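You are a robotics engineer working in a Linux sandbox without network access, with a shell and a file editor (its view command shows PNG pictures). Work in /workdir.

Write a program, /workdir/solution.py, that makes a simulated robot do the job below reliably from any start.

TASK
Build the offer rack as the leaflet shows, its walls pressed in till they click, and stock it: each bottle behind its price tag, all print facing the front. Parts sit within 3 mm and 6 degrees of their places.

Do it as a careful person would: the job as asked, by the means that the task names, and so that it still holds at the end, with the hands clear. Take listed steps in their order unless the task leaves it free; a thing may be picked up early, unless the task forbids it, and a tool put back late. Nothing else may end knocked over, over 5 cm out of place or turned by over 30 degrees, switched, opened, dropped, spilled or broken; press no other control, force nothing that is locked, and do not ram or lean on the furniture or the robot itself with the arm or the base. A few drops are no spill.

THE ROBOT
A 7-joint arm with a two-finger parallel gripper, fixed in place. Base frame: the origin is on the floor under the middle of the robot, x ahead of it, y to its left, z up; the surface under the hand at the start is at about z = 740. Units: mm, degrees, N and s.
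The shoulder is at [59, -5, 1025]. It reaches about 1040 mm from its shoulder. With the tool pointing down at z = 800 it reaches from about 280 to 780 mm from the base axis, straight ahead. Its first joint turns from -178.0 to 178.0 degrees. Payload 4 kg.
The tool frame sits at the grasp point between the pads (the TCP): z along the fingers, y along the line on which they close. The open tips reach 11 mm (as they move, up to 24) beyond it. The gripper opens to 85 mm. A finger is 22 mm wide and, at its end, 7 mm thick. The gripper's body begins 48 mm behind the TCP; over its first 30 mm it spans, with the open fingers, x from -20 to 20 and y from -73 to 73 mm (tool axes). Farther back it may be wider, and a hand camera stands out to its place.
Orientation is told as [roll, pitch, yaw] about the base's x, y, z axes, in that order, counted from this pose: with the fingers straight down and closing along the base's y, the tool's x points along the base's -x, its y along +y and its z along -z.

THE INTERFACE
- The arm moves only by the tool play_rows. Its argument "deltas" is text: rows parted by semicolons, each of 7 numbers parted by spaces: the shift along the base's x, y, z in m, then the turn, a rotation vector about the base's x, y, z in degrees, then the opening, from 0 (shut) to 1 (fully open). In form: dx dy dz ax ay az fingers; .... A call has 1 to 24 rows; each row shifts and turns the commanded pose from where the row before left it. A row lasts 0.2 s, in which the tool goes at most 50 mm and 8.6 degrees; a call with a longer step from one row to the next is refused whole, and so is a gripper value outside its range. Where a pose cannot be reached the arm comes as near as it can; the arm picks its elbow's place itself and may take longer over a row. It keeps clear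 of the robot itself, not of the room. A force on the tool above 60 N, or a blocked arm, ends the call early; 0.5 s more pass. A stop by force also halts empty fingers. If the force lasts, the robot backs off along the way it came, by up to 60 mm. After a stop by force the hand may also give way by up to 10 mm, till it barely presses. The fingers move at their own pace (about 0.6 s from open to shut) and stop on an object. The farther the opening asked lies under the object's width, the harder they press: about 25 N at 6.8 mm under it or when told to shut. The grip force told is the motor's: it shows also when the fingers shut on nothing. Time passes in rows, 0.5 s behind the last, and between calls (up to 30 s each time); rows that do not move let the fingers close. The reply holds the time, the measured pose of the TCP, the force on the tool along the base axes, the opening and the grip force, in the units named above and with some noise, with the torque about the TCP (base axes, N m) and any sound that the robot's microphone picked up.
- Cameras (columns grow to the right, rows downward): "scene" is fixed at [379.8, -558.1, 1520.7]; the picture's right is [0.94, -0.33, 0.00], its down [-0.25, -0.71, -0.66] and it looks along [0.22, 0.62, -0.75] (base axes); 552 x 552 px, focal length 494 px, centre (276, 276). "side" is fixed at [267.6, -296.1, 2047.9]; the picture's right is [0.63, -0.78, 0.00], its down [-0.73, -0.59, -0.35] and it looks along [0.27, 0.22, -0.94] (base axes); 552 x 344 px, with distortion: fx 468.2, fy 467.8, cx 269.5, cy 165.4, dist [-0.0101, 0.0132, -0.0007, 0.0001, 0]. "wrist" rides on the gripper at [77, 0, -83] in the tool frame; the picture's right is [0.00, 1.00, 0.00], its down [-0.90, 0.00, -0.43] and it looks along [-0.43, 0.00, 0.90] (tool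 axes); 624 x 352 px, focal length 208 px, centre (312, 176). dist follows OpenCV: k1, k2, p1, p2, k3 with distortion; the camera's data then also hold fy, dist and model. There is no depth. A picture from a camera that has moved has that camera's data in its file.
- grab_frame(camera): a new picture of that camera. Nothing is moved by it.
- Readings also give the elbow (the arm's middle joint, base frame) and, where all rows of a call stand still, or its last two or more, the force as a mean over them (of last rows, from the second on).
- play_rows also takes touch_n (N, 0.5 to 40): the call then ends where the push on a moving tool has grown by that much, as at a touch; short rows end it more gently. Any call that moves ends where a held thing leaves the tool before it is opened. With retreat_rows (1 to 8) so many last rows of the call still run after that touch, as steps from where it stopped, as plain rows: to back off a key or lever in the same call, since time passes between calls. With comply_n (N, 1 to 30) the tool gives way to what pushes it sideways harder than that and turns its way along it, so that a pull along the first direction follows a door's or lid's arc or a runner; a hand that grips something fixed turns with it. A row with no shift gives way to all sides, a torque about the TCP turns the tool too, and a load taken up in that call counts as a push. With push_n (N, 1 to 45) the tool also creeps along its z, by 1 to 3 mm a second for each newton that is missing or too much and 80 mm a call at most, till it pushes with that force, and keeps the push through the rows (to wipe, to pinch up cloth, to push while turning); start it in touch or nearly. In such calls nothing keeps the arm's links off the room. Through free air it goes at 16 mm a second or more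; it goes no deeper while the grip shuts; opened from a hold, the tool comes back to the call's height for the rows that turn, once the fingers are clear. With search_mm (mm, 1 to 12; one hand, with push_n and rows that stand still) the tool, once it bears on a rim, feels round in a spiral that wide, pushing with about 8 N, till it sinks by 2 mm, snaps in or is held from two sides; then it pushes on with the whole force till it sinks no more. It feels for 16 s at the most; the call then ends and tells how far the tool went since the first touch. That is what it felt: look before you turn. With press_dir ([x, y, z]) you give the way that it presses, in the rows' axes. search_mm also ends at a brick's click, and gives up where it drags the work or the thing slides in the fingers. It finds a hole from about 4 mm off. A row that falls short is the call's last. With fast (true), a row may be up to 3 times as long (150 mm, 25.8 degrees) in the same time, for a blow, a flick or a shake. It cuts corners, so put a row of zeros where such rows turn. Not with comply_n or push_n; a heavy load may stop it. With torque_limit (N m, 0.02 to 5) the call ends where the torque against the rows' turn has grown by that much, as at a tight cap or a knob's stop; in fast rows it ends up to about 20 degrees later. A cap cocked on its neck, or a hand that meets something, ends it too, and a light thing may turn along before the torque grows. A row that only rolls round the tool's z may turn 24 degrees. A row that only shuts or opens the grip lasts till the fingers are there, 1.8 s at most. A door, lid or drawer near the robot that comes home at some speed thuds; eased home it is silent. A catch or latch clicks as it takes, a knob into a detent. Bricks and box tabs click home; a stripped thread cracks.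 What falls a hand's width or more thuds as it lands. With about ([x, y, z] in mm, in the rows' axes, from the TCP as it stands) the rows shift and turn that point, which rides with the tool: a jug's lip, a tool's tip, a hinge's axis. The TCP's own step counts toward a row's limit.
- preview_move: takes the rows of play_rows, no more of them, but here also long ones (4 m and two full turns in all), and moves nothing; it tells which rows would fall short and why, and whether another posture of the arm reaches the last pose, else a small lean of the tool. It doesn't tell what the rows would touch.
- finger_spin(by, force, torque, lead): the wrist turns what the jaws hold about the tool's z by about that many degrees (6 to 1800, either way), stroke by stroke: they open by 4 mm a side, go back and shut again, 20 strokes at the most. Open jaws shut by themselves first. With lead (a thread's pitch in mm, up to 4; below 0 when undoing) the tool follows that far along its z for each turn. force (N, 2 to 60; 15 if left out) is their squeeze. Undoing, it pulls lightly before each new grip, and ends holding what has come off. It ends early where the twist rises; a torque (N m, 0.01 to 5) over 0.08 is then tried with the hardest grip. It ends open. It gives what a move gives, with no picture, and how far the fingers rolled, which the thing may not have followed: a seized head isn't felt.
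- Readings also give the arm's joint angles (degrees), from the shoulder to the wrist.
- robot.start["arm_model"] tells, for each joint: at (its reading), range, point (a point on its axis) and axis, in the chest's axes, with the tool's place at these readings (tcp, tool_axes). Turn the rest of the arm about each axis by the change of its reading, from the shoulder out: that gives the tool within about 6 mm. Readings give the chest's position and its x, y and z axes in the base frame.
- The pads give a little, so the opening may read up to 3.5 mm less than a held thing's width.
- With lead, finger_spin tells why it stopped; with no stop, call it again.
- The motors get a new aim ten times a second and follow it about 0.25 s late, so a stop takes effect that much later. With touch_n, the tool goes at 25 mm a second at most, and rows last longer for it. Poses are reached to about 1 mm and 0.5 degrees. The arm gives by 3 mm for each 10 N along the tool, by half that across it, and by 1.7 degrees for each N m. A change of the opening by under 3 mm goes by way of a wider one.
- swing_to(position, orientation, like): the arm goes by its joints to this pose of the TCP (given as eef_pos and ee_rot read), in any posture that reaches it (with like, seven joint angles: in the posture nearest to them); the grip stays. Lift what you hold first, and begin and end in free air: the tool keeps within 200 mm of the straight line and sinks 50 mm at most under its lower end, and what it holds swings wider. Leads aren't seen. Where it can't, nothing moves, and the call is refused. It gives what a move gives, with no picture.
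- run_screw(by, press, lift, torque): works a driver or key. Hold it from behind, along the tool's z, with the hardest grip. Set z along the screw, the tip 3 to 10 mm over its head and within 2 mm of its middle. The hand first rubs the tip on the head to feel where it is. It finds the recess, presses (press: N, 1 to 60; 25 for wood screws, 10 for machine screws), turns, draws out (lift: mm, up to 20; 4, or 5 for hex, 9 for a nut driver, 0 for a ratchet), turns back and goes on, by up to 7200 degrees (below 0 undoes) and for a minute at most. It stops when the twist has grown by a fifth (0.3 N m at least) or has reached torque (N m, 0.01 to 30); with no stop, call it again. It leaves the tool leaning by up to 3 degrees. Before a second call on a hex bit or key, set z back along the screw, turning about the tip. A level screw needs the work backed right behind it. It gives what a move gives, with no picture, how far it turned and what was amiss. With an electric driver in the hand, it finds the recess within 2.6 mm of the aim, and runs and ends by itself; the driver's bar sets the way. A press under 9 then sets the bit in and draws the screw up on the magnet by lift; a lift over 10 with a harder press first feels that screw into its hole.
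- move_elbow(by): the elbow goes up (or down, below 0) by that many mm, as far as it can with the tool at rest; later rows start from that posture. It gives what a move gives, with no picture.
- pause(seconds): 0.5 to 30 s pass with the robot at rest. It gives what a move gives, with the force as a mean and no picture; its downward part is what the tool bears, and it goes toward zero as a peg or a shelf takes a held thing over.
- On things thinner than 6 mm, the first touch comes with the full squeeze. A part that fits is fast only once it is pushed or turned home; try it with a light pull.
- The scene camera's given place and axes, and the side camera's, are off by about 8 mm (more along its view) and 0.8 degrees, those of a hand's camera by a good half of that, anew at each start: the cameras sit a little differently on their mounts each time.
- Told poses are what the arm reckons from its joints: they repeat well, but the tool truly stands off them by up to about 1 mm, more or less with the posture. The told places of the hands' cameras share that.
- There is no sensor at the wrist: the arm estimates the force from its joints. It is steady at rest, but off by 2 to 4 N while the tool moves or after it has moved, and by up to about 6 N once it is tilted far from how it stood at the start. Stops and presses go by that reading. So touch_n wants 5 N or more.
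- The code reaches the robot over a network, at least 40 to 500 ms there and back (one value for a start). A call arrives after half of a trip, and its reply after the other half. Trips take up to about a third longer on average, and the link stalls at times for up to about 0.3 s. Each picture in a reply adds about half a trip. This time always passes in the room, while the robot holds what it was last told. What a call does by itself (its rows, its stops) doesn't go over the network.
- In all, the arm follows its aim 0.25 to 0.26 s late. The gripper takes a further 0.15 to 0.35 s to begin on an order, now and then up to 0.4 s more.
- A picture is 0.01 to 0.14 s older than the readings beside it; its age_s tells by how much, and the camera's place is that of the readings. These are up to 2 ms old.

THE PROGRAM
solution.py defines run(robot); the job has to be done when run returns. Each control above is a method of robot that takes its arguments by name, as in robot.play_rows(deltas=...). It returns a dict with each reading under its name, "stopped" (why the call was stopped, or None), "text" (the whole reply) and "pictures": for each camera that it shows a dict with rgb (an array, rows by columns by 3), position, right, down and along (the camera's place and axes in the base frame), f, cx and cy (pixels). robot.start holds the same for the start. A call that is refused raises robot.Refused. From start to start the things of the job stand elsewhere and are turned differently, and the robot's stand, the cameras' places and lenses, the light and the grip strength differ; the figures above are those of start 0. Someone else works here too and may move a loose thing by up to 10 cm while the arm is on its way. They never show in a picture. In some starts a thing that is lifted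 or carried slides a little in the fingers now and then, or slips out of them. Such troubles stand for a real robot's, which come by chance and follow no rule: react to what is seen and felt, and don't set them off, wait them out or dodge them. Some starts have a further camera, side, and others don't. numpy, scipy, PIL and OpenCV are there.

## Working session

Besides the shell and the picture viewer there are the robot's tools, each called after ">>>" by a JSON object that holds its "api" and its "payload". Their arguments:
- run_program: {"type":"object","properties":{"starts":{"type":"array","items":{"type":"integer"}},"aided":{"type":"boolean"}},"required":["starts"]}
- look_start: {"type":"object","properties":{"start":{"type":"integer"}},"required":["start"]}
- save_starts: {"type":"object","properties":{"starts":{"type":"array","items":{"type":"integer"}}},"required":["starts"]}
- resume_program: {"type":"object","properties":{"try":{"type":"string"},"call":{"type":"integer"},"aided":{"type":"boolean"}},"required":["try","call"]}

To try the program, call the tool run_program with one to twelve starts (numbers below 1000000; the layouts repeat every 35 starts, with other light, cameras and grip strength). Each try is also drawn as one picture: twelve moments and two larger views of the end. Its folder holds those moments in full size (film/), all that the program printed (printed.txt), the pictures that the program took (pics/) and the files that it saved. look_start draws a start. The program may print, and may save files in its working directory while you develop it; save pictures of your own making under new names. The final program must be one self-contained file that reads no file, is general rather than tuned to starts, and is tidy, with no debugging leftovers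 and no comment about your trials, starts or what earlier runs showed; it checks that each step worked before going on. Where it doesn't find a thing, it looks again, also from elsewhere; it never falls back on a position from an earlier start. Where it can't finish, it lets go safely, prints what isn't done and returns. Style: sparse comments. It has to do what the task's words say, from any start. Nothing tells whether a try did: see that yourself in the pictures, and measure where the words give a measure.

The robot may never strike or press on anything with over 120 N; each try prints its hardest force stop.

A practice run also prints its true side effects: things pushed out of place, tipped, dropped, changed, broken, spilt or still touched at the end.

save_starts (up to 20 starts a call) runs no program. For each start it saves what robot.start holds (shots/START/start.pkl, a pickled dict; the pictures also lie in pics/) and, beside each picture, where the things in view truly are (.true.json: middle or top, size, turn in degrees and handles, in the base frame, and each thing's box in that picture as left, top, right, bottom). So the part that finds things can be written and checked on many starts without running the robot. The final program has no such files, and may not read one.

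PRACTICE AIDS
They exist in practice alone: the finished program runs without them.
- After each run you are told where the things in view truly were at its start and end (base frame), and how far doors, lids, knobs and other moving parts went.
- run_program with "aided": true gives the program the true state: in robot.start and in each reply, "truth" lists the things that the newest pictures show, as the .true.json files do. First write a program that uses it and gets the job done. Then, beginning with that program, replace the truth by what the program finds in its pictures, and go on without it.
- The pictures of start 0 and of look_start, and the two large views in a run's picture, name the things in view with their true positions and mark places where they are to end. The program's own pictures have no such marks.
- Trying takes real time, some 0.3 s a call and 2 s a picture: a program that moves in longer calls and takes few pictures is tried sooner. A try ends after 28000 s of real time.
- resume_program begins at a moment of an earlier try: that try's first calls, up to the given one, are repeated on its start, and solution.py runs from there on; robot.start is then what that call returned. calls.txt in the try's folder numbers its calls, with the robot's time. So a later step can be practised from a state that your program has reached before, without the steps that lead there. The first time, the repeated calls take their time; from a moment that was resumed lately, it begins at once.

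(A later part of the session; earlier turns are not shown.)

```bash
cd /workdir; cat src/d3_world.py
```

```text
# ---------------------------------------------------------------- what stands where

CELL = 6.0
GROUND = np.dstack([*np.mgrid[200:1250:CELL, -650:900:CELL], np.full((175, 259), TABLE)])
STOCK = Counter({HEADER: 1, LUTEIN: 2, IRON: 2, FENCE: 1, DIVIDER: 3, LUTEIN_TAG: 1, IRON_TAG: 1})
SURE, LIKELY, PRESENT = 0.55, 0.38, 0.3


def cells_under(points):
    return tuple(np.clip((points[..., k] - GROUND[0, 0, k]) / CELL + 0.5, 0, GROUND.shape[k] - 1).astype(int) for k in (0, 1))


def table_top(views):
    """The table, and which cells of the ground it covers."""
    wood = np.zeros(GROUND.shape[:2])
    for view in views:
        row, column, clear = view.index(*view.project(GROUND))
        wood += clear * view.odds[WOOD, row, column]
    wood = cv2.morphologyEx(np.uint8(wood > 0.8), cv2.MORPH_OPEN, np.ones((3, 3)))
    _, pieces, stats, _ = cv2.connectedComponentsWithStats(wood)
    outline = cv2.convexHull(cv2.findNonZero(np.uint8(pieces == 1 + stats[1:, cv2.CC_STAT_AREA].argmax())))
    outline = cv2.approxPolyDP(outline, 1, True)
    table = Thing(Table(GROUND[outline[:, 0, 1], outline[:, 0, 0]]), HERE)
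    return table, cv2.fillConvexPoly(np.zeros_like(wood), outline, 1) > 0


def sightings(shape, backdrops, table, limit):
    """Points over the table where several views show the shape's colour and nothing known has it."""
    heights = np.array([5, 17, 30, 45, 62, 82, 104, 150.0])
    points = GROUND[table] + heights[:, None, None] * UP
    votes, seen = np.zeros((2, *points.shape[:2]))
    for backdrop in backdrops:
        view = backdrop.view
        known = backdrop.known[shape.colour]
        colour = view.odds[shape.colour] * ~known
        pixels, depth = view.project(points)
        row, column, clear = view.index(pixels, depth)
        clear &= (backdrop.depth[row // 2, column // 2] > depth - 3) & ~known[row, column]
        votes += clear * cv2.dilate(colour, np.ones((5, 5)))[row, column]
        seen += clear
    votes /= seen + 1.5
    best, level = np.zeros((2, *table.shape))
    best[table], level[table] = votes.max(0), heights[votes.argmax(0)]
    own, wide = (cv2.GaussianBlur(best, (0, 0), shape.radius / CELL * share) for share in (0.25, 1.0))
    best = (best > 0.42) * (1 + best + own - wide)
    while best.any() and limit:
        cell = np.unravel_index(best.argmax(), best.shape)
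        yield GROUND[cell] + level[cell] * UP
        best[np.linalg.norm(GROUND - GROUND[cell], axis=2) < 0.55 * shape.radius + 12] = 0
        limit -= 1


def scatter(shape, point, rest, number):
    """Random poses that put a patch of the shape's colour at the point, or over it if it is to rest so."""
    points, _, paints = shape.patches
    if rest:
        R = rot(2, RANDOM.uniform(0, 360, number)) @ rest.R
    else:
        R = Rotation.from_quat(RANDOM.normal(size=(number, 4))).as_matrix()
    p = point - np.einsum("nij,nj->ni", R, RANDOM.choice(points[paints == shape.colour], number))
    if rest:
        p[:, 2] = rest.p[2]
    return Pose(p, R)


def clutter(backdrops, things, table):
    """The height to which each cell is taken by something unknown. The blur round known things does not count."""
    halos, maps = [(cKDTree(thing.skin), 11 if thing.shape is LEAFLET else 22) for thing in things], []
    for backdrop in backdrops:
        odds = backdrop.view.odds[:, ::2, ::2]
        free = odds[WOOD] + odds[FLOOR] + (backdrop.paint > WOOD) * np.take_along_axis(odds, backdrop.paint[None], 0)[0]
        rim = cv2.morphologyEx(np.uint8(backdrop.paint + 1), cv2.MORPH_GRADIENT, np.ones((3, 3))) > 0
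        maps.append((cv2.erode(free, np.ones((2, 2))), rim))
    height = np.zeros(table.shape)
    for z in range(4, 290, 12):
        cells = cv2.dilate(np.uint8(height >= z - 24), np.ones((3, 3))).astype(bool) & table if z > 24 else table
        points = GROUND[cells] + z * UP
        taken, seen = np.zeros((2, len(points)))
        for backdrop, (free, rim) in zip(backdrops, maps):
            pixels, depth = backdrop.view.project(points)
            row, column, clear = backdrop.view.index(pixels, depth)
            at = row // 2, column // 2
            clear &= (backdrop.depth[at] > depth + 2) & ~rim[at]
            taken += clear * (1 - free[at])
            seen += clear
        taken = taken > 0.62 * seen + 0.6
        for skin, width in halos:
            taken[taken] = skin.query(points[taken], distance_upper_bound=width)[0] > width
        height[cells] = np.where(taken, z + 8, height[cells])
    return height


class World:
    def __init__(self):
        self.things, self.fumbles, self.blanks = [], [], []
        self.plinth = self.tint = self.mount = self.table = self.top = None
        self.clutter = np.zeros((1, 3))
        self.room = np.zeros(GROUND.shape[:2])

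    @property
    def seated(self):
        return [thing for thing in self.things if thing.place]

    @property
    def loose(self):
        return [thing for thing in self.things if not thing.place and thing.shape not in (PLINTH, LEAFLET)]

    @property
    def pedestals(self):
        return [thing for thing in self.loose
                if isinstance(thing.shape, Bottle) and thing.upright and thing.pose.p[2] < TABLE + 5]

    def part_at(self, place):
        return next((thing for thing in self.seated if np.linalg.norm(thing.place.p - place.p) < 8), None)

    def place_near(self, thing, distance, angle):
        """The open place that this thing stands at, to within so many mm and degrees, or None."""
        for shape, place in STEPS:
            if shape is thing.shape and self.part_at(place) in (None, thing):
                for way in ways(shape, place):
                    if thing.pose.near(self.plinth.pose @ way, distance, angle):
                        return way
        return None

    def over_rack(self, point, margin=0):
        return box_distance_each(self.plinth.pose.local(point[None]))[0] <= margin

    def others(self, *skip):
        return [thing for thing in self.things if thing not in skip]

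    def scene(self, *skip):
        return [self.table, *self.others(*skip)]

    def backdrops(self, views, *skip):
        return [Backdrop(view, self.scene(*skip)) for view in views]

    def obstacles(self, *skip):
        return np.vstack([self.clutter] + [thing.skin for thing in self.others(*skip)])

    def bare_table(self, margin):
        """Points of the table that lie this far from its edge and from anything unknown."""
        return GROUND[::2, ::2][self.room[::2, ::2] > margin][:, :2]

    def is_decoy(self, thing):
        """The fingers have twice closed here on something unlike a standing part."""
        return thing.pose.R[2, 2] > 0.8 and sum(np.linalg.norm(point - thing.middle) < 30 for point in self.blanks) > 1

    def in_working_space(self, point):
        """It lies over the table, or between the table and the robot."""
        corners = np.vstack([self.table.shape.outline, SHOULDER[:2]])
        return cv2.pointPolygonTest(cv2.convexHull(corners.astype(np.float32)), point[:2].tolist(), False) > 0

    def move_rack(self, pose):
        motion = pose @ self.plinth.pose.inverse()
        for thing in self.seated:
            thing.pose = motion @ thing.pose
        self.plinth.pose = pose

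    def view(self, picture, tool, gap):
        view = View(picture, tool, gap, self.tint, self.mount)
        self.tint = view.tint
        return view

    # ------------------------------------------------------------ finding

    def supports(self, point):
        """The levels on which something seen at this point may rest."""
        levels = [TABLE]
        for thing in self.things:
            if thing is self.plinth and self.over_rack(point, 15):
                levels += [TABLE + PLINTH_TOP, TABLE + SEAT]
            elif isinstance(thing.shape, Bottle) and thing.upright and np.hypot(*(thing.pose.p - point)[:2]) < 70:
                levels += [thing.pose.p[2] + Bottle.height]
        return levels

    def around_plinth(self, radius):
        return np.linalg.norm(GROUND - self.plinth.pose.p, axis=2) < radius

    def find(self, shape, views, guesses=(), levels=None, area=True):
        """The likeliest further thing of this shape in the views, or None. One that has stayed put is favoured."""
        backdrops = self.backdrops(views)
        sure, thing = self.best_fit(shape, backdrops, [guess.pose for guess in guesses if not guess.askew], LEVEL)
        sure += 0.15 * (sure > LIKELY) + 0.15 * (sure > 0.15 and not levels and self.over_rack(thing.middle))
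        if sure < 0.75:
            points = list(sightings(shape, backdrops, self.top & area, 20))
            starts = [scatter(shape, point, rest.raised(level), 1500 if shape.radius > 100 else 500)
                      for point in points for rest, level in product(shape.rests(), levels or self.supports(point))]
            sure, thing = max((sure, thing), self.best_fit(shape, backdrops, starts, LEVEL), key=FIRST)
        if sure < SURE and not levels:
            starts = [scatter(shape, point, None, 3000) for point in points]
            starts += [guess.pose for guess in (*guesses, thing) if guess]
            sure_askew, askew = self.best_fit(shape, backdrops, starts, FREE)
            if sure_askew > sure + 0.08:
                sure, thing = sure_askew, askew
        return thing if sure > LIKELY else None

    def best_fit(self, shape, backdrops, starts, freedom):
        middle, views = shape.height / 2 * UP, [backdrop.view for backdrop in backdrops]
        freedom = freedom * np.repeat([max(shape.radius / 60, 0.6), 1], 3)
        rough = [search(shape.patches, backdrops, start, freedom, (7, 4), middle) for start in starts]
        rough = [Thing(shape, pose, askew=freedom.all()) for score, pose in rough if score > 0]
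        rough.sort(key=lambda thing: -quality(backdrops, thing))
        fits, tried = [(0, None)], []
        for thing in rough:
            if len(tried) < 10 and not any(thing.pose.near(other, 8, 20) for other in tried):
                tried.append(thing.pose)
                spreads = (6, 4, 3, 2, 1.2) if freedom.all() else (3, 1.5)
                thing.pose = search(shape.patches, backdrops, thing.pose, freedom, spreads, middle)[1]
                refine(views, [thing], self.scene(), 4 * freedom)
                fits.append((quality(backdrops, thing) - 0.3 * (self.is_decoy(thing) or not self.could_be(thing)), thing))
        return max(fits, key=FIRST)

    def could_be(self, thing, *skip):
        """It rests on something and reaches into nothing."""
        skin = thing.skin
        gaps = {other: other.shape.gap(other.pose.local(skin)) for other in self.others(*skip)}
        gaps[self.table] = thing.pose.apply(thing.shape.corners)[:, 2].min() - TABLE
        rests = self.plinth not in gaps or any(gap < 7 for other, gap in gaps.items() if other.shape not in (LEAFLET, HEADER))
        return rests and min(gaps.values()) > -6 and self.table.shape.inland(thing.middle) > 6

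    def find_plinth(self, views, seated):
        """The plinth's pose, or None. While it is bare, only its pockets tell it from a sheet, and its front."""
        shape, found = Rack(seated) if seated else PLINTH, []
        if self.plinth:
            before = Thing(shape, self.plinth.pose)
            seen, _, wood = self.tally(views, before)
            moved = wood > 0.03 * seen and self.find(shape, views, [before], [TABLE], self.around_plinth(200))
            found += [moved] if moved else [before] * bool(wood < 0.2 * seen)
        else:
            for _ in range(2):
                self.things += filter(None, [self.find(shape, views, levels=[TABLE])])
            found, self.things = self.things, []
        if seated or not found:
            return found[0].pose if found else None
        turned = [Thing(PLINTH, thing.pose @ flat(0, 0, turn, 0)) for thing in found for turn in (0, 90, 180, 270)]
        for way in turned:
            refine(views, [way], self.scene(), 4 * LEVEL)
        backdrops, before = self.backdrops(views), self.plinth.pose if self.plinth else HERE
        return max(turned, key=lambda way: pocket_contrast(backdrops, way) + 0.5 * way.pose.near(before, 200, 45)).pose

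    def find_parts(self, views, before):
        """Find the loose parts, given those known before; returns the shapes of which one is missing."""
        missing = list((STOCK - Counter(thing.shape for thing in self.seated)).elements())
        self.things += [replace(thing, place=None) for thing in before]
        self.things = self.others(*(thing for thing in self.loose if not self.has_stayed(views, thing)))
        stayed = self.loose
        # What bears or hides a part may be known only the second time round.
        for shape in missing + list(STOCK):
            if shape in missing:
                old = next((thing for thing in stayed if thing.shape is shape and thing in self.things), None)
                self.things = self.others(old)
                guesses = [old] if old else [thing for thing in before if thing.shape is shape]
                if thing := self.find(shape, views, guesses, area=self.around_plinth(580)) or old and replace(old):
                    self.things.append(thing)
                    missing.remove(shape)
        return missing

    def find_all(self, views):
        """Find everything anew; returns the shapes of which one is missing."""
        before, seated, self.things = self.things, self.seated, []
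        self.table, self.top = table_top(views)
        pose = self.find_plinth(views, seated)
        if pose is None:
            self.things = before
            return [PLINTH]
        self.plinth = self.plinth or Thing(PLINTH, pose)
        self.things += [self.plinth, *seated]
        self.move_rack(pose)
        for _ in range(2):
            leaflets = [thing for thing in before if thing.shape is LEAFLET]
            self.things += filter(None, [self.find(LEAFLET, views, leaflets, [TABLE])])
        if self.mount is None:
            self.calibrate(views)
        self.track_rack(views)
        self.things = self.others(*(thing for thing in seated if self.absent(views, thing)))
        rack = [self.plinth, *self.seated]
        missing = self.find_parts(views, [thing for thing in before if thing.shape in STOCK and thing not in rack])
        self.track_rack(views)
        for thing in self.others(*rack):
            refine(views, [thing], self.scene(thing), 3 * thing.freedom)
            self.turn_by_label(views, thing)
        height = clutter(self.backdrops(views), self.things, self.top)
        self.clutter = np.vstack([GROUND[0, :1], *(GROUND[height > z] + (z + 4) * UP for z in range(4, 290, 12))])
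        well_seen = sum(view.index(*view.project(GROUND))[2] for view in views) > 1
        self.room = CELL * cv2.distanceTransform(np.uint8(self.top & well_seen & (height == 0)), cv2.DIST_L2, 5)
        return missing

    def calibrate(self, views):
        """Solve for the camera's seat on its mount together with the plinth's pose."""
        mount, plinth = np.zeros(6), self.plinth
        if self.mount:
            mount = HERE.step_to(self.mount)
        for reach in (9, 7, 5, 4, 3, 2, 2):
            rows = []
            for view in views:
                outline = Outline(Backdrop(view, self.scene(plinth)), plinth)
                if len(outline.points):
                    by_camera = -outline.leverage(view.camera.p) @ np.kron(np.eye(2), view.camera.R)
                    rows.append(np.c_[by_camera, outline.leverage(plinth.middle), np.transpose(outline.match(reach))])
            rows = np.vstack(rows)
            spread = np.r_[3, 3, 6, 0.5, 0.5, 0.5, 10 * LEVEL]
            step = solve(rows[:, :12], rows[:, 12], rows[:, 13], spread, reach / 4, np.r_[mount, np.zeros(6)])
            mount += step[:6]
            self.mount = HERE.stepped(mount)
            self.move_rack(about(plinth.middle, step[6:]) @ plinth.pose)
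            for view in views:
                view.remount(self.mount)

    # ------------------------------------------------------------ keeping track

    def track_rack(self, views):
        """Follow the rack through a small shift; False if it is not there."""
        plinth, before = self.plinth, self.plinth.pose
        rack = [plinth] + [thing for thing in self.seated if thing.shape.clicks]
        refine(views, rack, self.scene(*rack), 3 * LEVEL, (6, 3.5, 2, 2))
        for thing in self.seated:
            if thing not in rack:
                thing.pose = plinth.pose @ before.inverse() @ thing.pose
        whole = Thing(Rack(rack[1:]), plinth.pose)
        seen, right, wood = sum(backdrop.tally(whole) for backdrop in self.backdrops(views, *rack))
        return right - 2 * wood >= 0.53 * seen - 0.025 * whole.shape.area

    def refit(self, backdrops, thing, trial, grains=()):
        """The trial thing moved to its best fit close by, and the merit of that."""
        shape, spreads = trial.shape, (3, 3, 2, 2, 1.5, 1) if trial.askew else (3, 2, 2, 1.2)
        _, trial.pose = search(shape.patches, [*backdrops, *grains], trial.pose, trial.freedom, spreads, shape.height / 2 * UP)
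        for _ in range(1 + 2 * trial.askew):
            refine([backdrop.view for backdrop in backdrops], [trial], self.scene(thing), 3 * trial.freedom)
        if isinstance(shape, Bottle):
            trial.pose = trial.pose @ flat(0, 0, (trial.pose.inverse() @ thing.pose).yaw, 0)
        return quality(backdrops, trial) + closeness(backdrops, trial), trial

    def settle(self, backdrops, thing, merit, fit):
        """Try whether a thing that fits poorly leans on something, or lies the other way round."""
        flips = (0, 180) if isinstance(fit.shape, Plate) and not fit.upright else (0,)
        tilts = (0, -20, 20, -40, 40) if isinstance(fit.shape, Plate) else (0,)
        trials = [fit.tumbled(rot(1, flip) @ rot(0, tilt)) for flip, tilt in product(flips, tilts)]
        fits = [self.refit(backdrops, thing, trial) for trial in trials]
        best = max(fits, key=FIRST)[1]
        fits += [self.refit(backdrops, thing, level) for level in best.levelled() if level.pose.near(best.pose, 30, 30)]
        fits = [(gain - 0.1 * other.askew, other) for gain, other in fits
                if not other.pose.near(fit.pose, 4, 5) and self.could_be(other, thing)]
        return max([(merit + 0.05, fit), *fits], key=FIRST)[1]

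    def by_edges(self, backdrops, thing, fit):
        """Search widely round a doubtful fit, trusting edges more than paint."""
        def merit(trial):
            return quality(backdrops, trial) + 2 * closeness(backdrops, trial) - 0.4 * (not self.could_be(trial, thing))

        shape, middle = fit.shape, fit.shape.height / 2 * UP
        grains, trials = [Grain(backdrop, shape) for backdrop in backdrops], [fit]
        for centre in RANDOM.normal(fit.middle, 15, (24, 3)):
            R = Rotation.from_quat(RANDOM.normal(size=(600, 4))).as_matrix()
            starts = Pose(RANDOM.normal(centre, 8, (600, 3)) - R @ middle, R)
            _, pose = search(shape.patches, backdrops + grains, starts, FREE, (7, 6, 5, 4), middle)
            trials.append(self.refit(backdrops, thing, Thing(shape, pose, askew=True), grains)[1])
        for trial, flip in product(sorted(trials, key=merit)[-4:], (0, 180)):
            trials.append(self.refit(backdrops, thing, trial.tumbled(rot(1, flip)), grains)[1])
        return max(trials, key=lambda trial: merit(trial) - 0.1 * trial.askew + 0.05 * (trial is fit))

    def in_shade(self, thing):
        """On and beside the white plinth, shade looks like a divider."""
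        return thing.shape is DIVIDER and self.over_rack(thing.middle, 20)

    def track(self, views, thing):
        """Follow a loose thing through a small shift; False if it is not there."""
        shape, backdrops = thing.shape, self.backdrops(views, thing)
        trials = [replace(thing)]
        if isinstance(shape, Plate) and not thing.place:
            if self.place_near(thing, 5, 10):
                trials.append(replace(thing, pose=thing.pose.raised(FOOT)))
            if shape.panel:
                trials.append(replace(thing, pose=thing.pose @ HALF_TURN))
        if thing.askew:
            trials += [level for level in thing.levelled() if self.could_be(level, thing)]
        fits = (self.refit(backdrops, thing, trial) for trial in trials)
        merit, fit = max(((merit - 0.1 * fit.askew, fit) for merit, fit in fits), key=FIRST)
        if merit < (0.9 if fit.upright else 1.15) and not thing.place:
            fit = self.settle(backdrops, thing, merit, fit)
            if isinstance(shape, Plate) and (not fit.upright or self.in_shade(fit)):
                fit = self.by_edges(backdrops, thing, fit)
        if fit.askew and (level := next(fit.levelled())).pose.near(fit.pose, 2.5, 4):
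            fit = level
        seen, _, wood = backdrops[-1].tally(fit) / shape.area
        there = quality(backdrops, fit) > (PRESENT if self.over_rack(thing.middle) else LIKELY) and wood < 0.3 * seen + 0.08
        if there:
            thing.pose, thing.askew = fit.pose, fit.askew
        return there

    def turn_by_label(self, views, thing):
        """Take a standing bottle's turn from its label; False if too little of that is seen to be sure."""
        if not (isinstance(thing.shape, Bottle) and thing.upright) or thing.place:
            return True
        turn, fit = read_label(self.backdrops(views, thing), thing, 0.2 * self.over_rack(thing.middle))
        if fit > (SURE if abs(turn) < 12 else LIKELY):
            thing.pose = thing.pose @ flat(0, 0, turn, 0)
        return fit > SURE

    def tally(self, views, thing):
        """The shares of the thing's surface that are in sight, that show its paint and that show wood."""
        return sum(backdrop.tally(thing) for backdrop in self.backdrops(views, thing)) / thing.shape.area

    def has_stayed(self, views, thing):
        """The thing is found again where it was, or shows there from under something else."""
        seen, right, wood = self.tally(views, thing)
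        return not self.is_decoy(thing) and (self.track(views, thing) or right > 0.25 * seen > wood)

    def absent(self, views, thing):
        """A bottle of the rack does not show where it should."""
        seen, right, _ = self.tally(views, thing)
        return isinstance(thing.shape, Bottle) and right < 0.3 * (seen - 0.05)

    def vanished(self, views, *skip):
        """The things in whose place the views show bare table."""
        tallies = {thing: self.tally(views, thing) for thing in self.others(*skip)}
        return [thing for thing, (seen, _, wood) in tallies.items()
                if wood > 0.6 * seen + 0.08 and not self.track(views, thing)]
```

```bash
cd /workdir; cat src/f_arm.py; cat dev/spy.py; cat dev/stress.py; cat dev/vc.py; cat build_res.sh
```

```text
# ---------------------------------------------------------------- arm control


class Mishap(Exception):
    """A step did not go as planned; it may be tried again."""


class Arm:
    def __init__(self, robot):
        self.robot, self.reply = robot, robot.start
        self.aim, self.gap = self.pose, 85.0
        self.part = self.hold = self.width = self.origin = None
        self.clicked = False

    @property
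    def pose(self):
        turn = Rotation.from_euler("xyz", self.reply["ee_rot"], degrees=True).as_matrix()
        return Pose(np.array(self.reply["eef_pos"], float), turn @ TOOL_DOWN)

    @property
    def joints(self):
        return np.array(self.reply["joint angles"], float)

    @property
    def opening(self):
        return float(self.reply["finger_gap"])

    def holding(self, width):
        return max(1.2, width - 6) < self.opening < width + 3

    def note(self, reply):
        self.reply, part = reply, self.part
        self.clicked |= any(word in str(reply.get("heard", "")) for word in ("snap", "click"))
        if reply["stopped"]:
            self.aim = self.pose
        if part:
            part.pose = self.pose @ self.hold.inverse()
            if not self.holding(self.width):
                self.part = None
                just_lifted = part.pose.near(self.origin, HOVER + 10, 10)
                part.pose = self.origin if just_lifted else flat(*part.pose.p[:2], part.pose.yaw)
                raise Mishap(f"the {part.shape.name} slipped out of the fingers")

    def rows(self, steps, **options):
        text = ";".join(" ".join(f"{v:.6f}" for v in (*step[:3] / 1000, *step[3:], self.gap / 85)) for step in steps)
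        self.note(self.robot.play_rows(deltas=text, **options))
        return self.reply["stopped"]

    def still(self, rows=1, **options):
        return self.rows([np.zeros(6)] * rows, **options)

    def grip(self, gap):
        if abs(gap - self.gap) >= 3:
            self.gap = gap
            self.still()

    def follow(self, way, pace=36, **options):
        """Straight from pose to pose; returns why the arm stopped early, if it did."""
        steps = []
        for a, b in pairwise([self.aim, *way]):
            step = a.step_to(b)
            rows = int(max(np.linalg.norm(step[:3]) / pace, np.linalg.norm(step[3:]) / min(pace, 8))) + 1
            steps += [step / rows] * rows
        for k in range(0, len(steps), 24):
            self.aim = reduce(Pose.stepped, steps[k:k + 24], self.aim)
            if self.rows(steps[k:k + 24], **options) or not self.near(self.aim, 12, 6):
                self.aim = self.pose
                return self.reply["stopped"] or "fell short"
        return None

    def slide(self, goal, pace=36, **options):
        return self.follow([goal], pace, **options)

    def near(self, goal, distance=2.0, angle=1.2):
        return self.pose.near(goal, distance, angle)

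    def go(self, goal, pace=36):
        """Straight to the goal through free air."""
        for _ in range(3):
            stopped = self.slide(goal, pace)
            if self.near(goal):
                return
            self.aim = self.pose
            if stopped and np.linalg.norm(self.reply["force"]) > 15:
                break
        if not self.near(goal, 6, 4):
            raise Mishap("the arm fell short of its pose")

    def approach(self, goal, stages, force, away=UP):
        """Feel the way to the goal, making up for the arm's own error at each stage; returns how far off it ends."""
        error = np.zeros(3)
        for distance in stages:
            if distance < (self.pose.p - goal.p) @ away - 2:
                if self.slide(goal.shifted(distance * away - error), 4, touch_n=force):
                    break
                error = self.pose.p - self.aim.p
                error = np.clip(error - away * (error @ away), -1.5, 1.5)
        return (self.pose.p - goal.p) @ away

    def press(self, force, **options):
        stopped = self.still(5, push_n=force, press_dir=[0, 0, -1], **options)
        self.aim = self.pose
        return stopped or ""

    def resists_pull(self):
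        return bool(self.slide(self.aim.raised(6), 2, touch_n=8))

    def withdraw(self, by, away=UP):
        self.slide(self.aim.shifted(by * away), 14)
        self.aim = self.aim if self.near(self.aim) else self.pose

    def jump(self, goal, like):
        orientation = roll_pitch_yaw(goal.R @ TOOL_DOWN)
        reply = self.robot.swing_to(position=goal.p.tolist(), orientation=orientation, like=like.tolist())
        self.aim = goal
        self.note(reply)

    def swing(self, qa, qb, goal=None, depth=0):
        """By the joints from qa to qb, in shorter hops where the robot refuses a long one."""
        goal = goal or forward(qb)[0]
        try:
            self.jump(goal, qb)
        except self.robot.Refused:
            if depth == 3:
                self.go(goal)
            else:
                self.swing(qa, (qa + qb) / 2, None, depth + 1)
                self.swing((qa + qb) / 2, qb, goal, depth + 1)

    def rise(self, route, goal, q_goal):
        """Go up till the swing is clear from the posture that the arm has truly taken; returns the rest of the way."""
        for _ in range(5):
            way = route.find(self.aim, self.joints, goal, q_goal)
            if way is None:
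                break
            out, path, into = way
            for pose in out[1:]:
                self.go(pose)
            if not out[1:] or abs(self.joints - path[0]).max() < 8:
                return path, into
            if route.swing_clear(self.joints, path[1]):
                return [self.joints, *path[1:]], into
        raise Mishap("no clear way was found")

    def travel(self, goal, world, then=None):
        """To any pose by a clear way, in a posture that also suits the pose `then`."""
        cost, qs = posture(goal, then or goal)
        if not np.isfinite(cost):
            cost, qs = posture(goal)
        if not np.isfinite(cost):
            raise Mishap("a pose is out of reach")
        route = Route(world, min(85.0, self.opening), self.part, self.hold)
        step = self.aim.step_to(goal)
        if (abs(qs[0] - self.joints).max() < 32 and np.linalg.norm(step[:2]) < 170
                and route.line_clear(self.aim, goal)):
            return self.go(goal)
        if way := self.part and route.carry(self.aim, self.joints, goal, qs[0]):
            if not self.follow(way) and self.near(goal, 10, 6):
                return self.go(goal)
            self.aim = self.pose
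        path, into = self.rise(route, goal, qs[0])
        for k in range(1, len(path)):
            self.swing(path[k - 1], path[k], into[0] if k == len(path) - 1 else None)
        for pose in into:
            if not self.near(pose):
                self.go(pose)


import pickle, time, traceback
KIND={'rack plinth':PLINTH,'red header board':HEADER,'blue front fence':FENCE,'grey divider':DIVIDER,'brown price tag':IRON_TAG,'purple price tag':LUTEIN_TAG,'small iron bottle':IRON,'small lutein bottle':LUTEIN,'leaflet':LEAFLET}
REC=[];LAST={'truth':[]};LOG=open('log.txt','w')
def say(*a): print(*a,file=LOG,flush=True)
def tpose(t):
    p=flat(*t['centre'][:2],t['yaw']+(90 if 'div' in t['name'] else 0),t['centre'][2]-t['size'][2]/2)
    return p@flat(0,-96.5,0,0) if t['name']=='leaflet' else p
def err(th):
    c=[t for t in LAST['truth'] if KIND.get(t['name']) is th.shape]
    t=min(c,key=lambda t:np.linalg.norm(t['centre']-th.middle),default=None)
    if t is None: return f'{th.shape.name} unseen'
    if th.shape is LEAFLET: return f'leaflet {(th.pose.p-tpose(t).p).round().tolist()}'
    tilt=np.degrees(np.arccos(np.clip(th.pose.R[2,2],-1,1)))
    return f"{th.shape.name} at {th.middle.round().astype(int).tolist()} e{(th.middle-t['centre']).round(1).tolist()} yaw {wrap(th.pose.yaw-tpose(t).yaw,th.shape.period):.1f} tilt {tilt:.0f}/{t['tilt']}{' askew' if th.askew else ''}"
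class Spy:
    def __init__(s,r): s.r=r;s.start=r.start;s.Refused=r.Refused;REC.append(('start',{k:v for k,v in r.start.items() if k!='pictures'}))
    def __getattr__(s,n):
        def f(**k):
            try: r=getattr(s.r,n)(**k)
            except s.r.Refused as e: say(f'{len(REC)} {n} REFUSED {e}');REC.append((n,str(e)));raise
            keep={a:b for a,b in r.items() if a!='pictures'}
            if n=='grab_frame':
                LAST['truth']=r.get('truth',[]);pic=dict(r['pictures']['wrist']);pic['rgb']=cv2.imencode('.png',np.asarray(pic['rgb']))[1];keep['pictures']={'wrist':pic}
                say(len(REC),'PIC')
            elif 't' in r:
                who='<'.join(fr.name for fr in traceback.extract_stack()[::-1][1:8] if fr.name not in('slide','still','w','g','rows','jump'))
                say(f"{len(REC)} t{r['t']} {who} { {a:b for a,b in k.items() if a not in('deltas','position','orientation','like','press_dir')} or ''} {r['eef_pos']} {r['ee_rot']} F{r['force']} g{r['finger_gap']}/{r['grasp_force']} q{np.round(r['joint angles']).astype(int).tolist()} {r.get('heard','')} {(r['stopped'] or '').replace('; the commanded pose is now the measured one','').replace('the force on the tool changed by as much as was asked','touch')[:200]}")
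            REC.append((n,keep))
            return r
        return f
def hook(cls,name,after):
    orig=getattr(cls,name)
    def w(s,*a,**k):
        try: r=orig(s,*a,**k)
        except Mishap as e: say('# MISHAP in',name,e);raise
        except Exception: say('# ERROR',traceback.format_exc());raise
        after(s,r,*a);return r
    setattr(cls,name,w)
def off(w,th):
    ds=[(w.plinth.pose@way).inverse()@th.pose for sh,pl in STEPS if sh is th.shape for way in ways(sh,pl)]
    d=min(ds,key=lambda d:np.linalg.norm(d.p)+abs(d.yaw)/100);return f'off {d.p.round(1).tolist()} {d.yaw:.1f}'
def true_offs(T):
    pl=next((tpose(t) for t in T if t['name']=='rack plinth'),None);out=[]
    for sh,place in STEPS if pl else ():
        c=[((pl@place).inverse()@tpose(t),t) for t in T if KIND.get(t['name']) is sh]
        d,t=min(c,key=lambda d:np.linalg.norm(d[0].p),default=(None,None))
        out.append(d and (d.p,wrap(d.yaw,sh.period),t['tilt']))
    return out
def after_accept(s,r,part,n):
    if s.world.over_rack(part.middle):
        k=min(range(11),key=lambda k:np.linalg.norm((s.world.plinth.pose@STEPS[k][1]).p-part.pose.p));t=(true_offs(LAST['truth']) or [None]*11)[k]
        say('# ACCEPT',k,n,bool(r),off(s.world,part),'true',t and (t[0].round(1).tolist(),round(t[1]),t[2]))
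hook(Job,'confirm',lambda s,r,v,th:say('# confirm',len(v),err(th)))
hook(Job,'examine',lambda s,r,th,near:say('# examined',len(r),err(th)))
hook(Job,'accept',after_accept)
hook(Job,'take',lambda s,r,th,pick,v:say('# took',th.shape.name,f'lean {pick.hold.lean:.0f} cost {pick.cost:.1f} gap {pick.gap:.0f} foot {pick.by_foot} tipped {pick.entry is not pick.closing}'))
hook(Job,'drag',lambda s,r,th,m:say('# dragged',th.shape.name,m.stroke.round().tolist(),f'cost {m.cost:.0f} lean {m.pick.entry.lean:.0f}'))
hook(Job,'advance',lambda s,r,*a:None)
hook(Job,'recover',lambda s,r:None)
hook(World,'find_all',lambda s,r,v:say('# found',len(v),'missing',[x.name for x in r],*['\n#   '+err(t) for t in s.things if not t.place]))
hook(World,'turn_by_label',lambda s,r,v,th:r or say('# label unread',len(v)))
SNAP=[]
def snap(kind,job_or_world,views,thing):
    w=getattr(job_or_world,'world',job_or_world);P=lambda p:p and (p.p,p.R)
    SNAP.append(dict(kind=kind,call=len(REC),views=[(v.number,P(v.tool),v.gap) for v in views],thing=w.things.index(thing) if thing in w.things else None,
        held=w.things.index(JOB[0].arm.part) if JOB[0].arm.part in w.things else None,
        things=[(t.shape.name,P(t.pose),P(t.place),t.askew) for t in w.things],table=w.table and w.table.shape.corners[:len(w.table.shape.corners)//2]+0.5*UP,top=w.top,mount=P(w.mount),tint=w.tint,clutter=w.clutter.astype('f4'),room=w.room.astype('f4')))
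JOB=[]
def before(cls,name,f):
    orig=getattr(cls,name)
    def w(s,*a,**k): f(s,*a);return orig(s,*a,**k)
    setattr(cls,name,w)
before(Job,'confirm',lambda s,v,th:snap('confirm',s,v,th))
before(World,'find_all',lambda s,v:snap('survey',s,v,None))
hook(Job,'look',lambda s,r:setattr(r,'number',len(REC)-1))
def run(robot):
    t0=time.time();job=Job(Spy(robot));JOB.append(job)
    try: job.run()
    except Exception as e: print('ERR',repr(e)[:300],[f.name for f in traceback.extract_tb(e.__traceback__)])
    try:
        job.look();o=true_offs(LAST['truth'])
        print('offs',' '.join('?' if t is None else f'{np.linalg.norm(t[0]):.1f}/{t[1]:.0f}' for t in o[5:]),'walls',round(max([np.linalg.norm(t[0]) for t in o[:5] if t],default=-1),1),end=' ')
    except Exception as e: print(repr(e))
    pickle.dump(REC,open('rec2.pkl','wb'));pickle.dump(SNAP,open('snap.pkl','wb'))
    print('real',round(time.time()-t0),'cpu',round(time.process_time()),'pics',sum(n=='grab_frame' for n,_ in REC))


# Practice only: lets held parts fall on purpose over the rack, to exercise the recovery.
DROP={'left':4,'on':False,'done':set()};RNG=np.random.default_rng()
TRIES=26
def arm_drop(s,place):
    sh=s.arm.part.shape;k=len(s.world.seated)
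    p=0.3 if isinstance(sh,Bottle) else 0.1 if sh is HEADER else 0.25 if sh is FENCE else (0.3,0.7,0.6)[min(max(k-2,0),2)] if sh is DIVIDER else 0.4
    DROP['on']=bool(DROP['left'] and k not in DROP['done'] and RNG.random()<p)
before(Job,'carry_to',arm_drop)
before(Job,'put',lambda s,p:DROP.update(on=False))
before(Job,'stand',lambda s,*p:DROP.update(on=False))
plain=Spy.__getattr__
def dropping(s,n):
    f=plain(s,n)
    def g(**k):
        arm=JOB[0].arm if JOB else None
        if n=='play_rows' and arm and arm.part and DROP['on'] and 'touch_n' not in k and 'push_n' not in k:
            w=JOB[0].world;rows=[[float(v) for v in r.split()] for r in k['deltas'].split(';')]
            pose,over=arm.pose,[]
            for i,r in enumerate(rows):
                pose=pose.stepped(np.r_[np.array(r[:3])*1000,r[3:6]])
                if w.over_rack((pose@arm.hold.inverse()).apply(arm.part.shape.height/2*UP),4): over.append(i)
            if over:
                j=max(0,int(RNG.choice(over))-1)
                DROP['on']=False;DROP['left']-=1;DROP['done'].add(len(w.seated))
                rows+=[[0]*7 for _ in range(max(0,j+6-len(rows)))]
                for r in rows[j:j+3]: r[6]=(arm.width+4)/85
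                say('# DROP',arm.part.shape.name,'row',j,'of',len(rows),'over',over,'seated',len(w.seated))
                reply=plain(s,'play_rows')(deltas=';'.join(' '.join(f'{v:.6f}' for v in r) for r in rows[:24]))
                reply['stopped']=reply['stopped'] or 'dropped'
                return reply
        return f(**k)
    return g
Spy.__getattr__=dropping
"""Loads the present sources and the snapshots of a dev run."""
import sys,os,time,functools; sys.path.insert(0,'/workdir')
from lib_dev import *
for n in('a_geometry','b_shapes','c_kin','d1_view','d2_fit','d3_world','e_plan','f_arm','g_job'):
    f=f'/workdir/src/{n}.py';exec(compile(open(f).read(),f,'exec'))
np.set_printoptions(suppress=True,linewidth=170,precision=2)
KIND={'rack plinth':PLINTH,'red header board':HEADER,'blue front fence':FENCE,'grey divider':DIVIDER,'brown price tag':IRON_TAG,'purple price tag':LUTEIN_TAG,'small iron bottle':IRON,'small lutein bottle':LUTEIN,'leaflet':LEAFLET}
NAMED={s.name:s for s in KIND.values()}
def tpose(t):
    p=flat(*t['centre'][:2],t['yaw']+(90 if 'div' in t['name'] else 0),t['centre'][2]-t['size'][2]/2)
    return p@flat(0,-96.5,0,0) if t['name']=='leaflet' else p
@functools.lru_cache(2)
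def load(run): return [pickle.load(open(f'/workdir/runs/{run}/{n}.pkl','rb')) for n in('rec2','snap')]
def scene(run,s):
    REC=load(run)[0];P=lambda p:p and Pose(*p);w=World()
    w.things=[Thing(NAMED[n],P(p),P(pl),a) for n,p,pl,a in s['things']]
    w.plinth=next((t for t in w.things if t.shape is PLINTH),None)
    if s['table'] is not None: w.table=Thing(Table(s['table']),HERE)
    w.top,w.mount,w.tint,w.clutter,w.room=s['top'],P(s['mount']),s['tint'],s['clutter'],s['room']
    views=[]
    for k,tool,gap in s['views']:
        r=REC[k][1];pic=r['pictures']['wrist'];v=w.view(dict(pic,rgb=cv2.imdecode(pic['rgb'],1)),P(tool),gap);v.truth=r.get('truth',[]);views.append(v)
    pick=lambda k:None if k is None else w.things[k]
    return w,views,pick(s['thing']),pick(s['held'])
def at(run,call): return scene(run,next(s for s in load(run)[1] if s['call']>=call))
def true_of(views,th):
    c=[t for v in views[::-1] for t in v.truth if KIND.get(t['name']) is th.shape]
    return min(c,key=lambda t:np.linalg.norm(t['centre']-th.middle),default=None)
def err(views,th):
    t=true_of(views,th)
    if t is None: return 'unseen'
    tilt=np.degrees(np.arccos(np.clip(th.pose.R[2,2],-1,1)))
    return f"{th.shape.name[:9]} e{(th.middle-t['centre']).round(1).tolist()} yaw {wrap(th.pose.yaw-tpose(t).yaw,th.shape.period):.1f} tilt {tilt:.0f}/{t['tilt']}{' askew' if th.askew else ''}"
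COL=np.array([(200,160,110),(70,35,10),(255,255,255),(230,20,20),(80,200,255),(70,70,80),(150,50,230),(255,230,0),(0,200,0),(0,0,0)],'u1')
def overlay(V,things,extra=None):
    d,p,o=V.render(things);im=(255*(V.rgb/255)**.7).astype('u1');o2=np.kron(o,np.ones((2,2),'i1'))
    im[cv2.morphologyEx((o2+1).astype('u1'),cv2.MORPH_GRADIENT,np.ones((2,2)))>0]=(0,255,0)
    if extra is not None:
        u,z=V.project(extra);r,c,ok=V.index(u,z);im[r[ok],c[ok]]=(255,0,255)
    return im
def paints(V): return COL[V.odds.argmax(0)]
def show(ims,cols=2,scale=1.0):
    if os.path.exists('/tmp/a.png'): os.remove('/tmp/a.png')
    montage(ims,'/tmp/a.png',cols,scale)
#!/bin/bash
# usage: build_res.sh "(x,y,yaw),[seated],last_step" tries
cd /workdir; ./build.sh dev; echo "RESUME=($1)
TRIES=$2" >> solution.py; cat dev/resume.py >> solution.py
```

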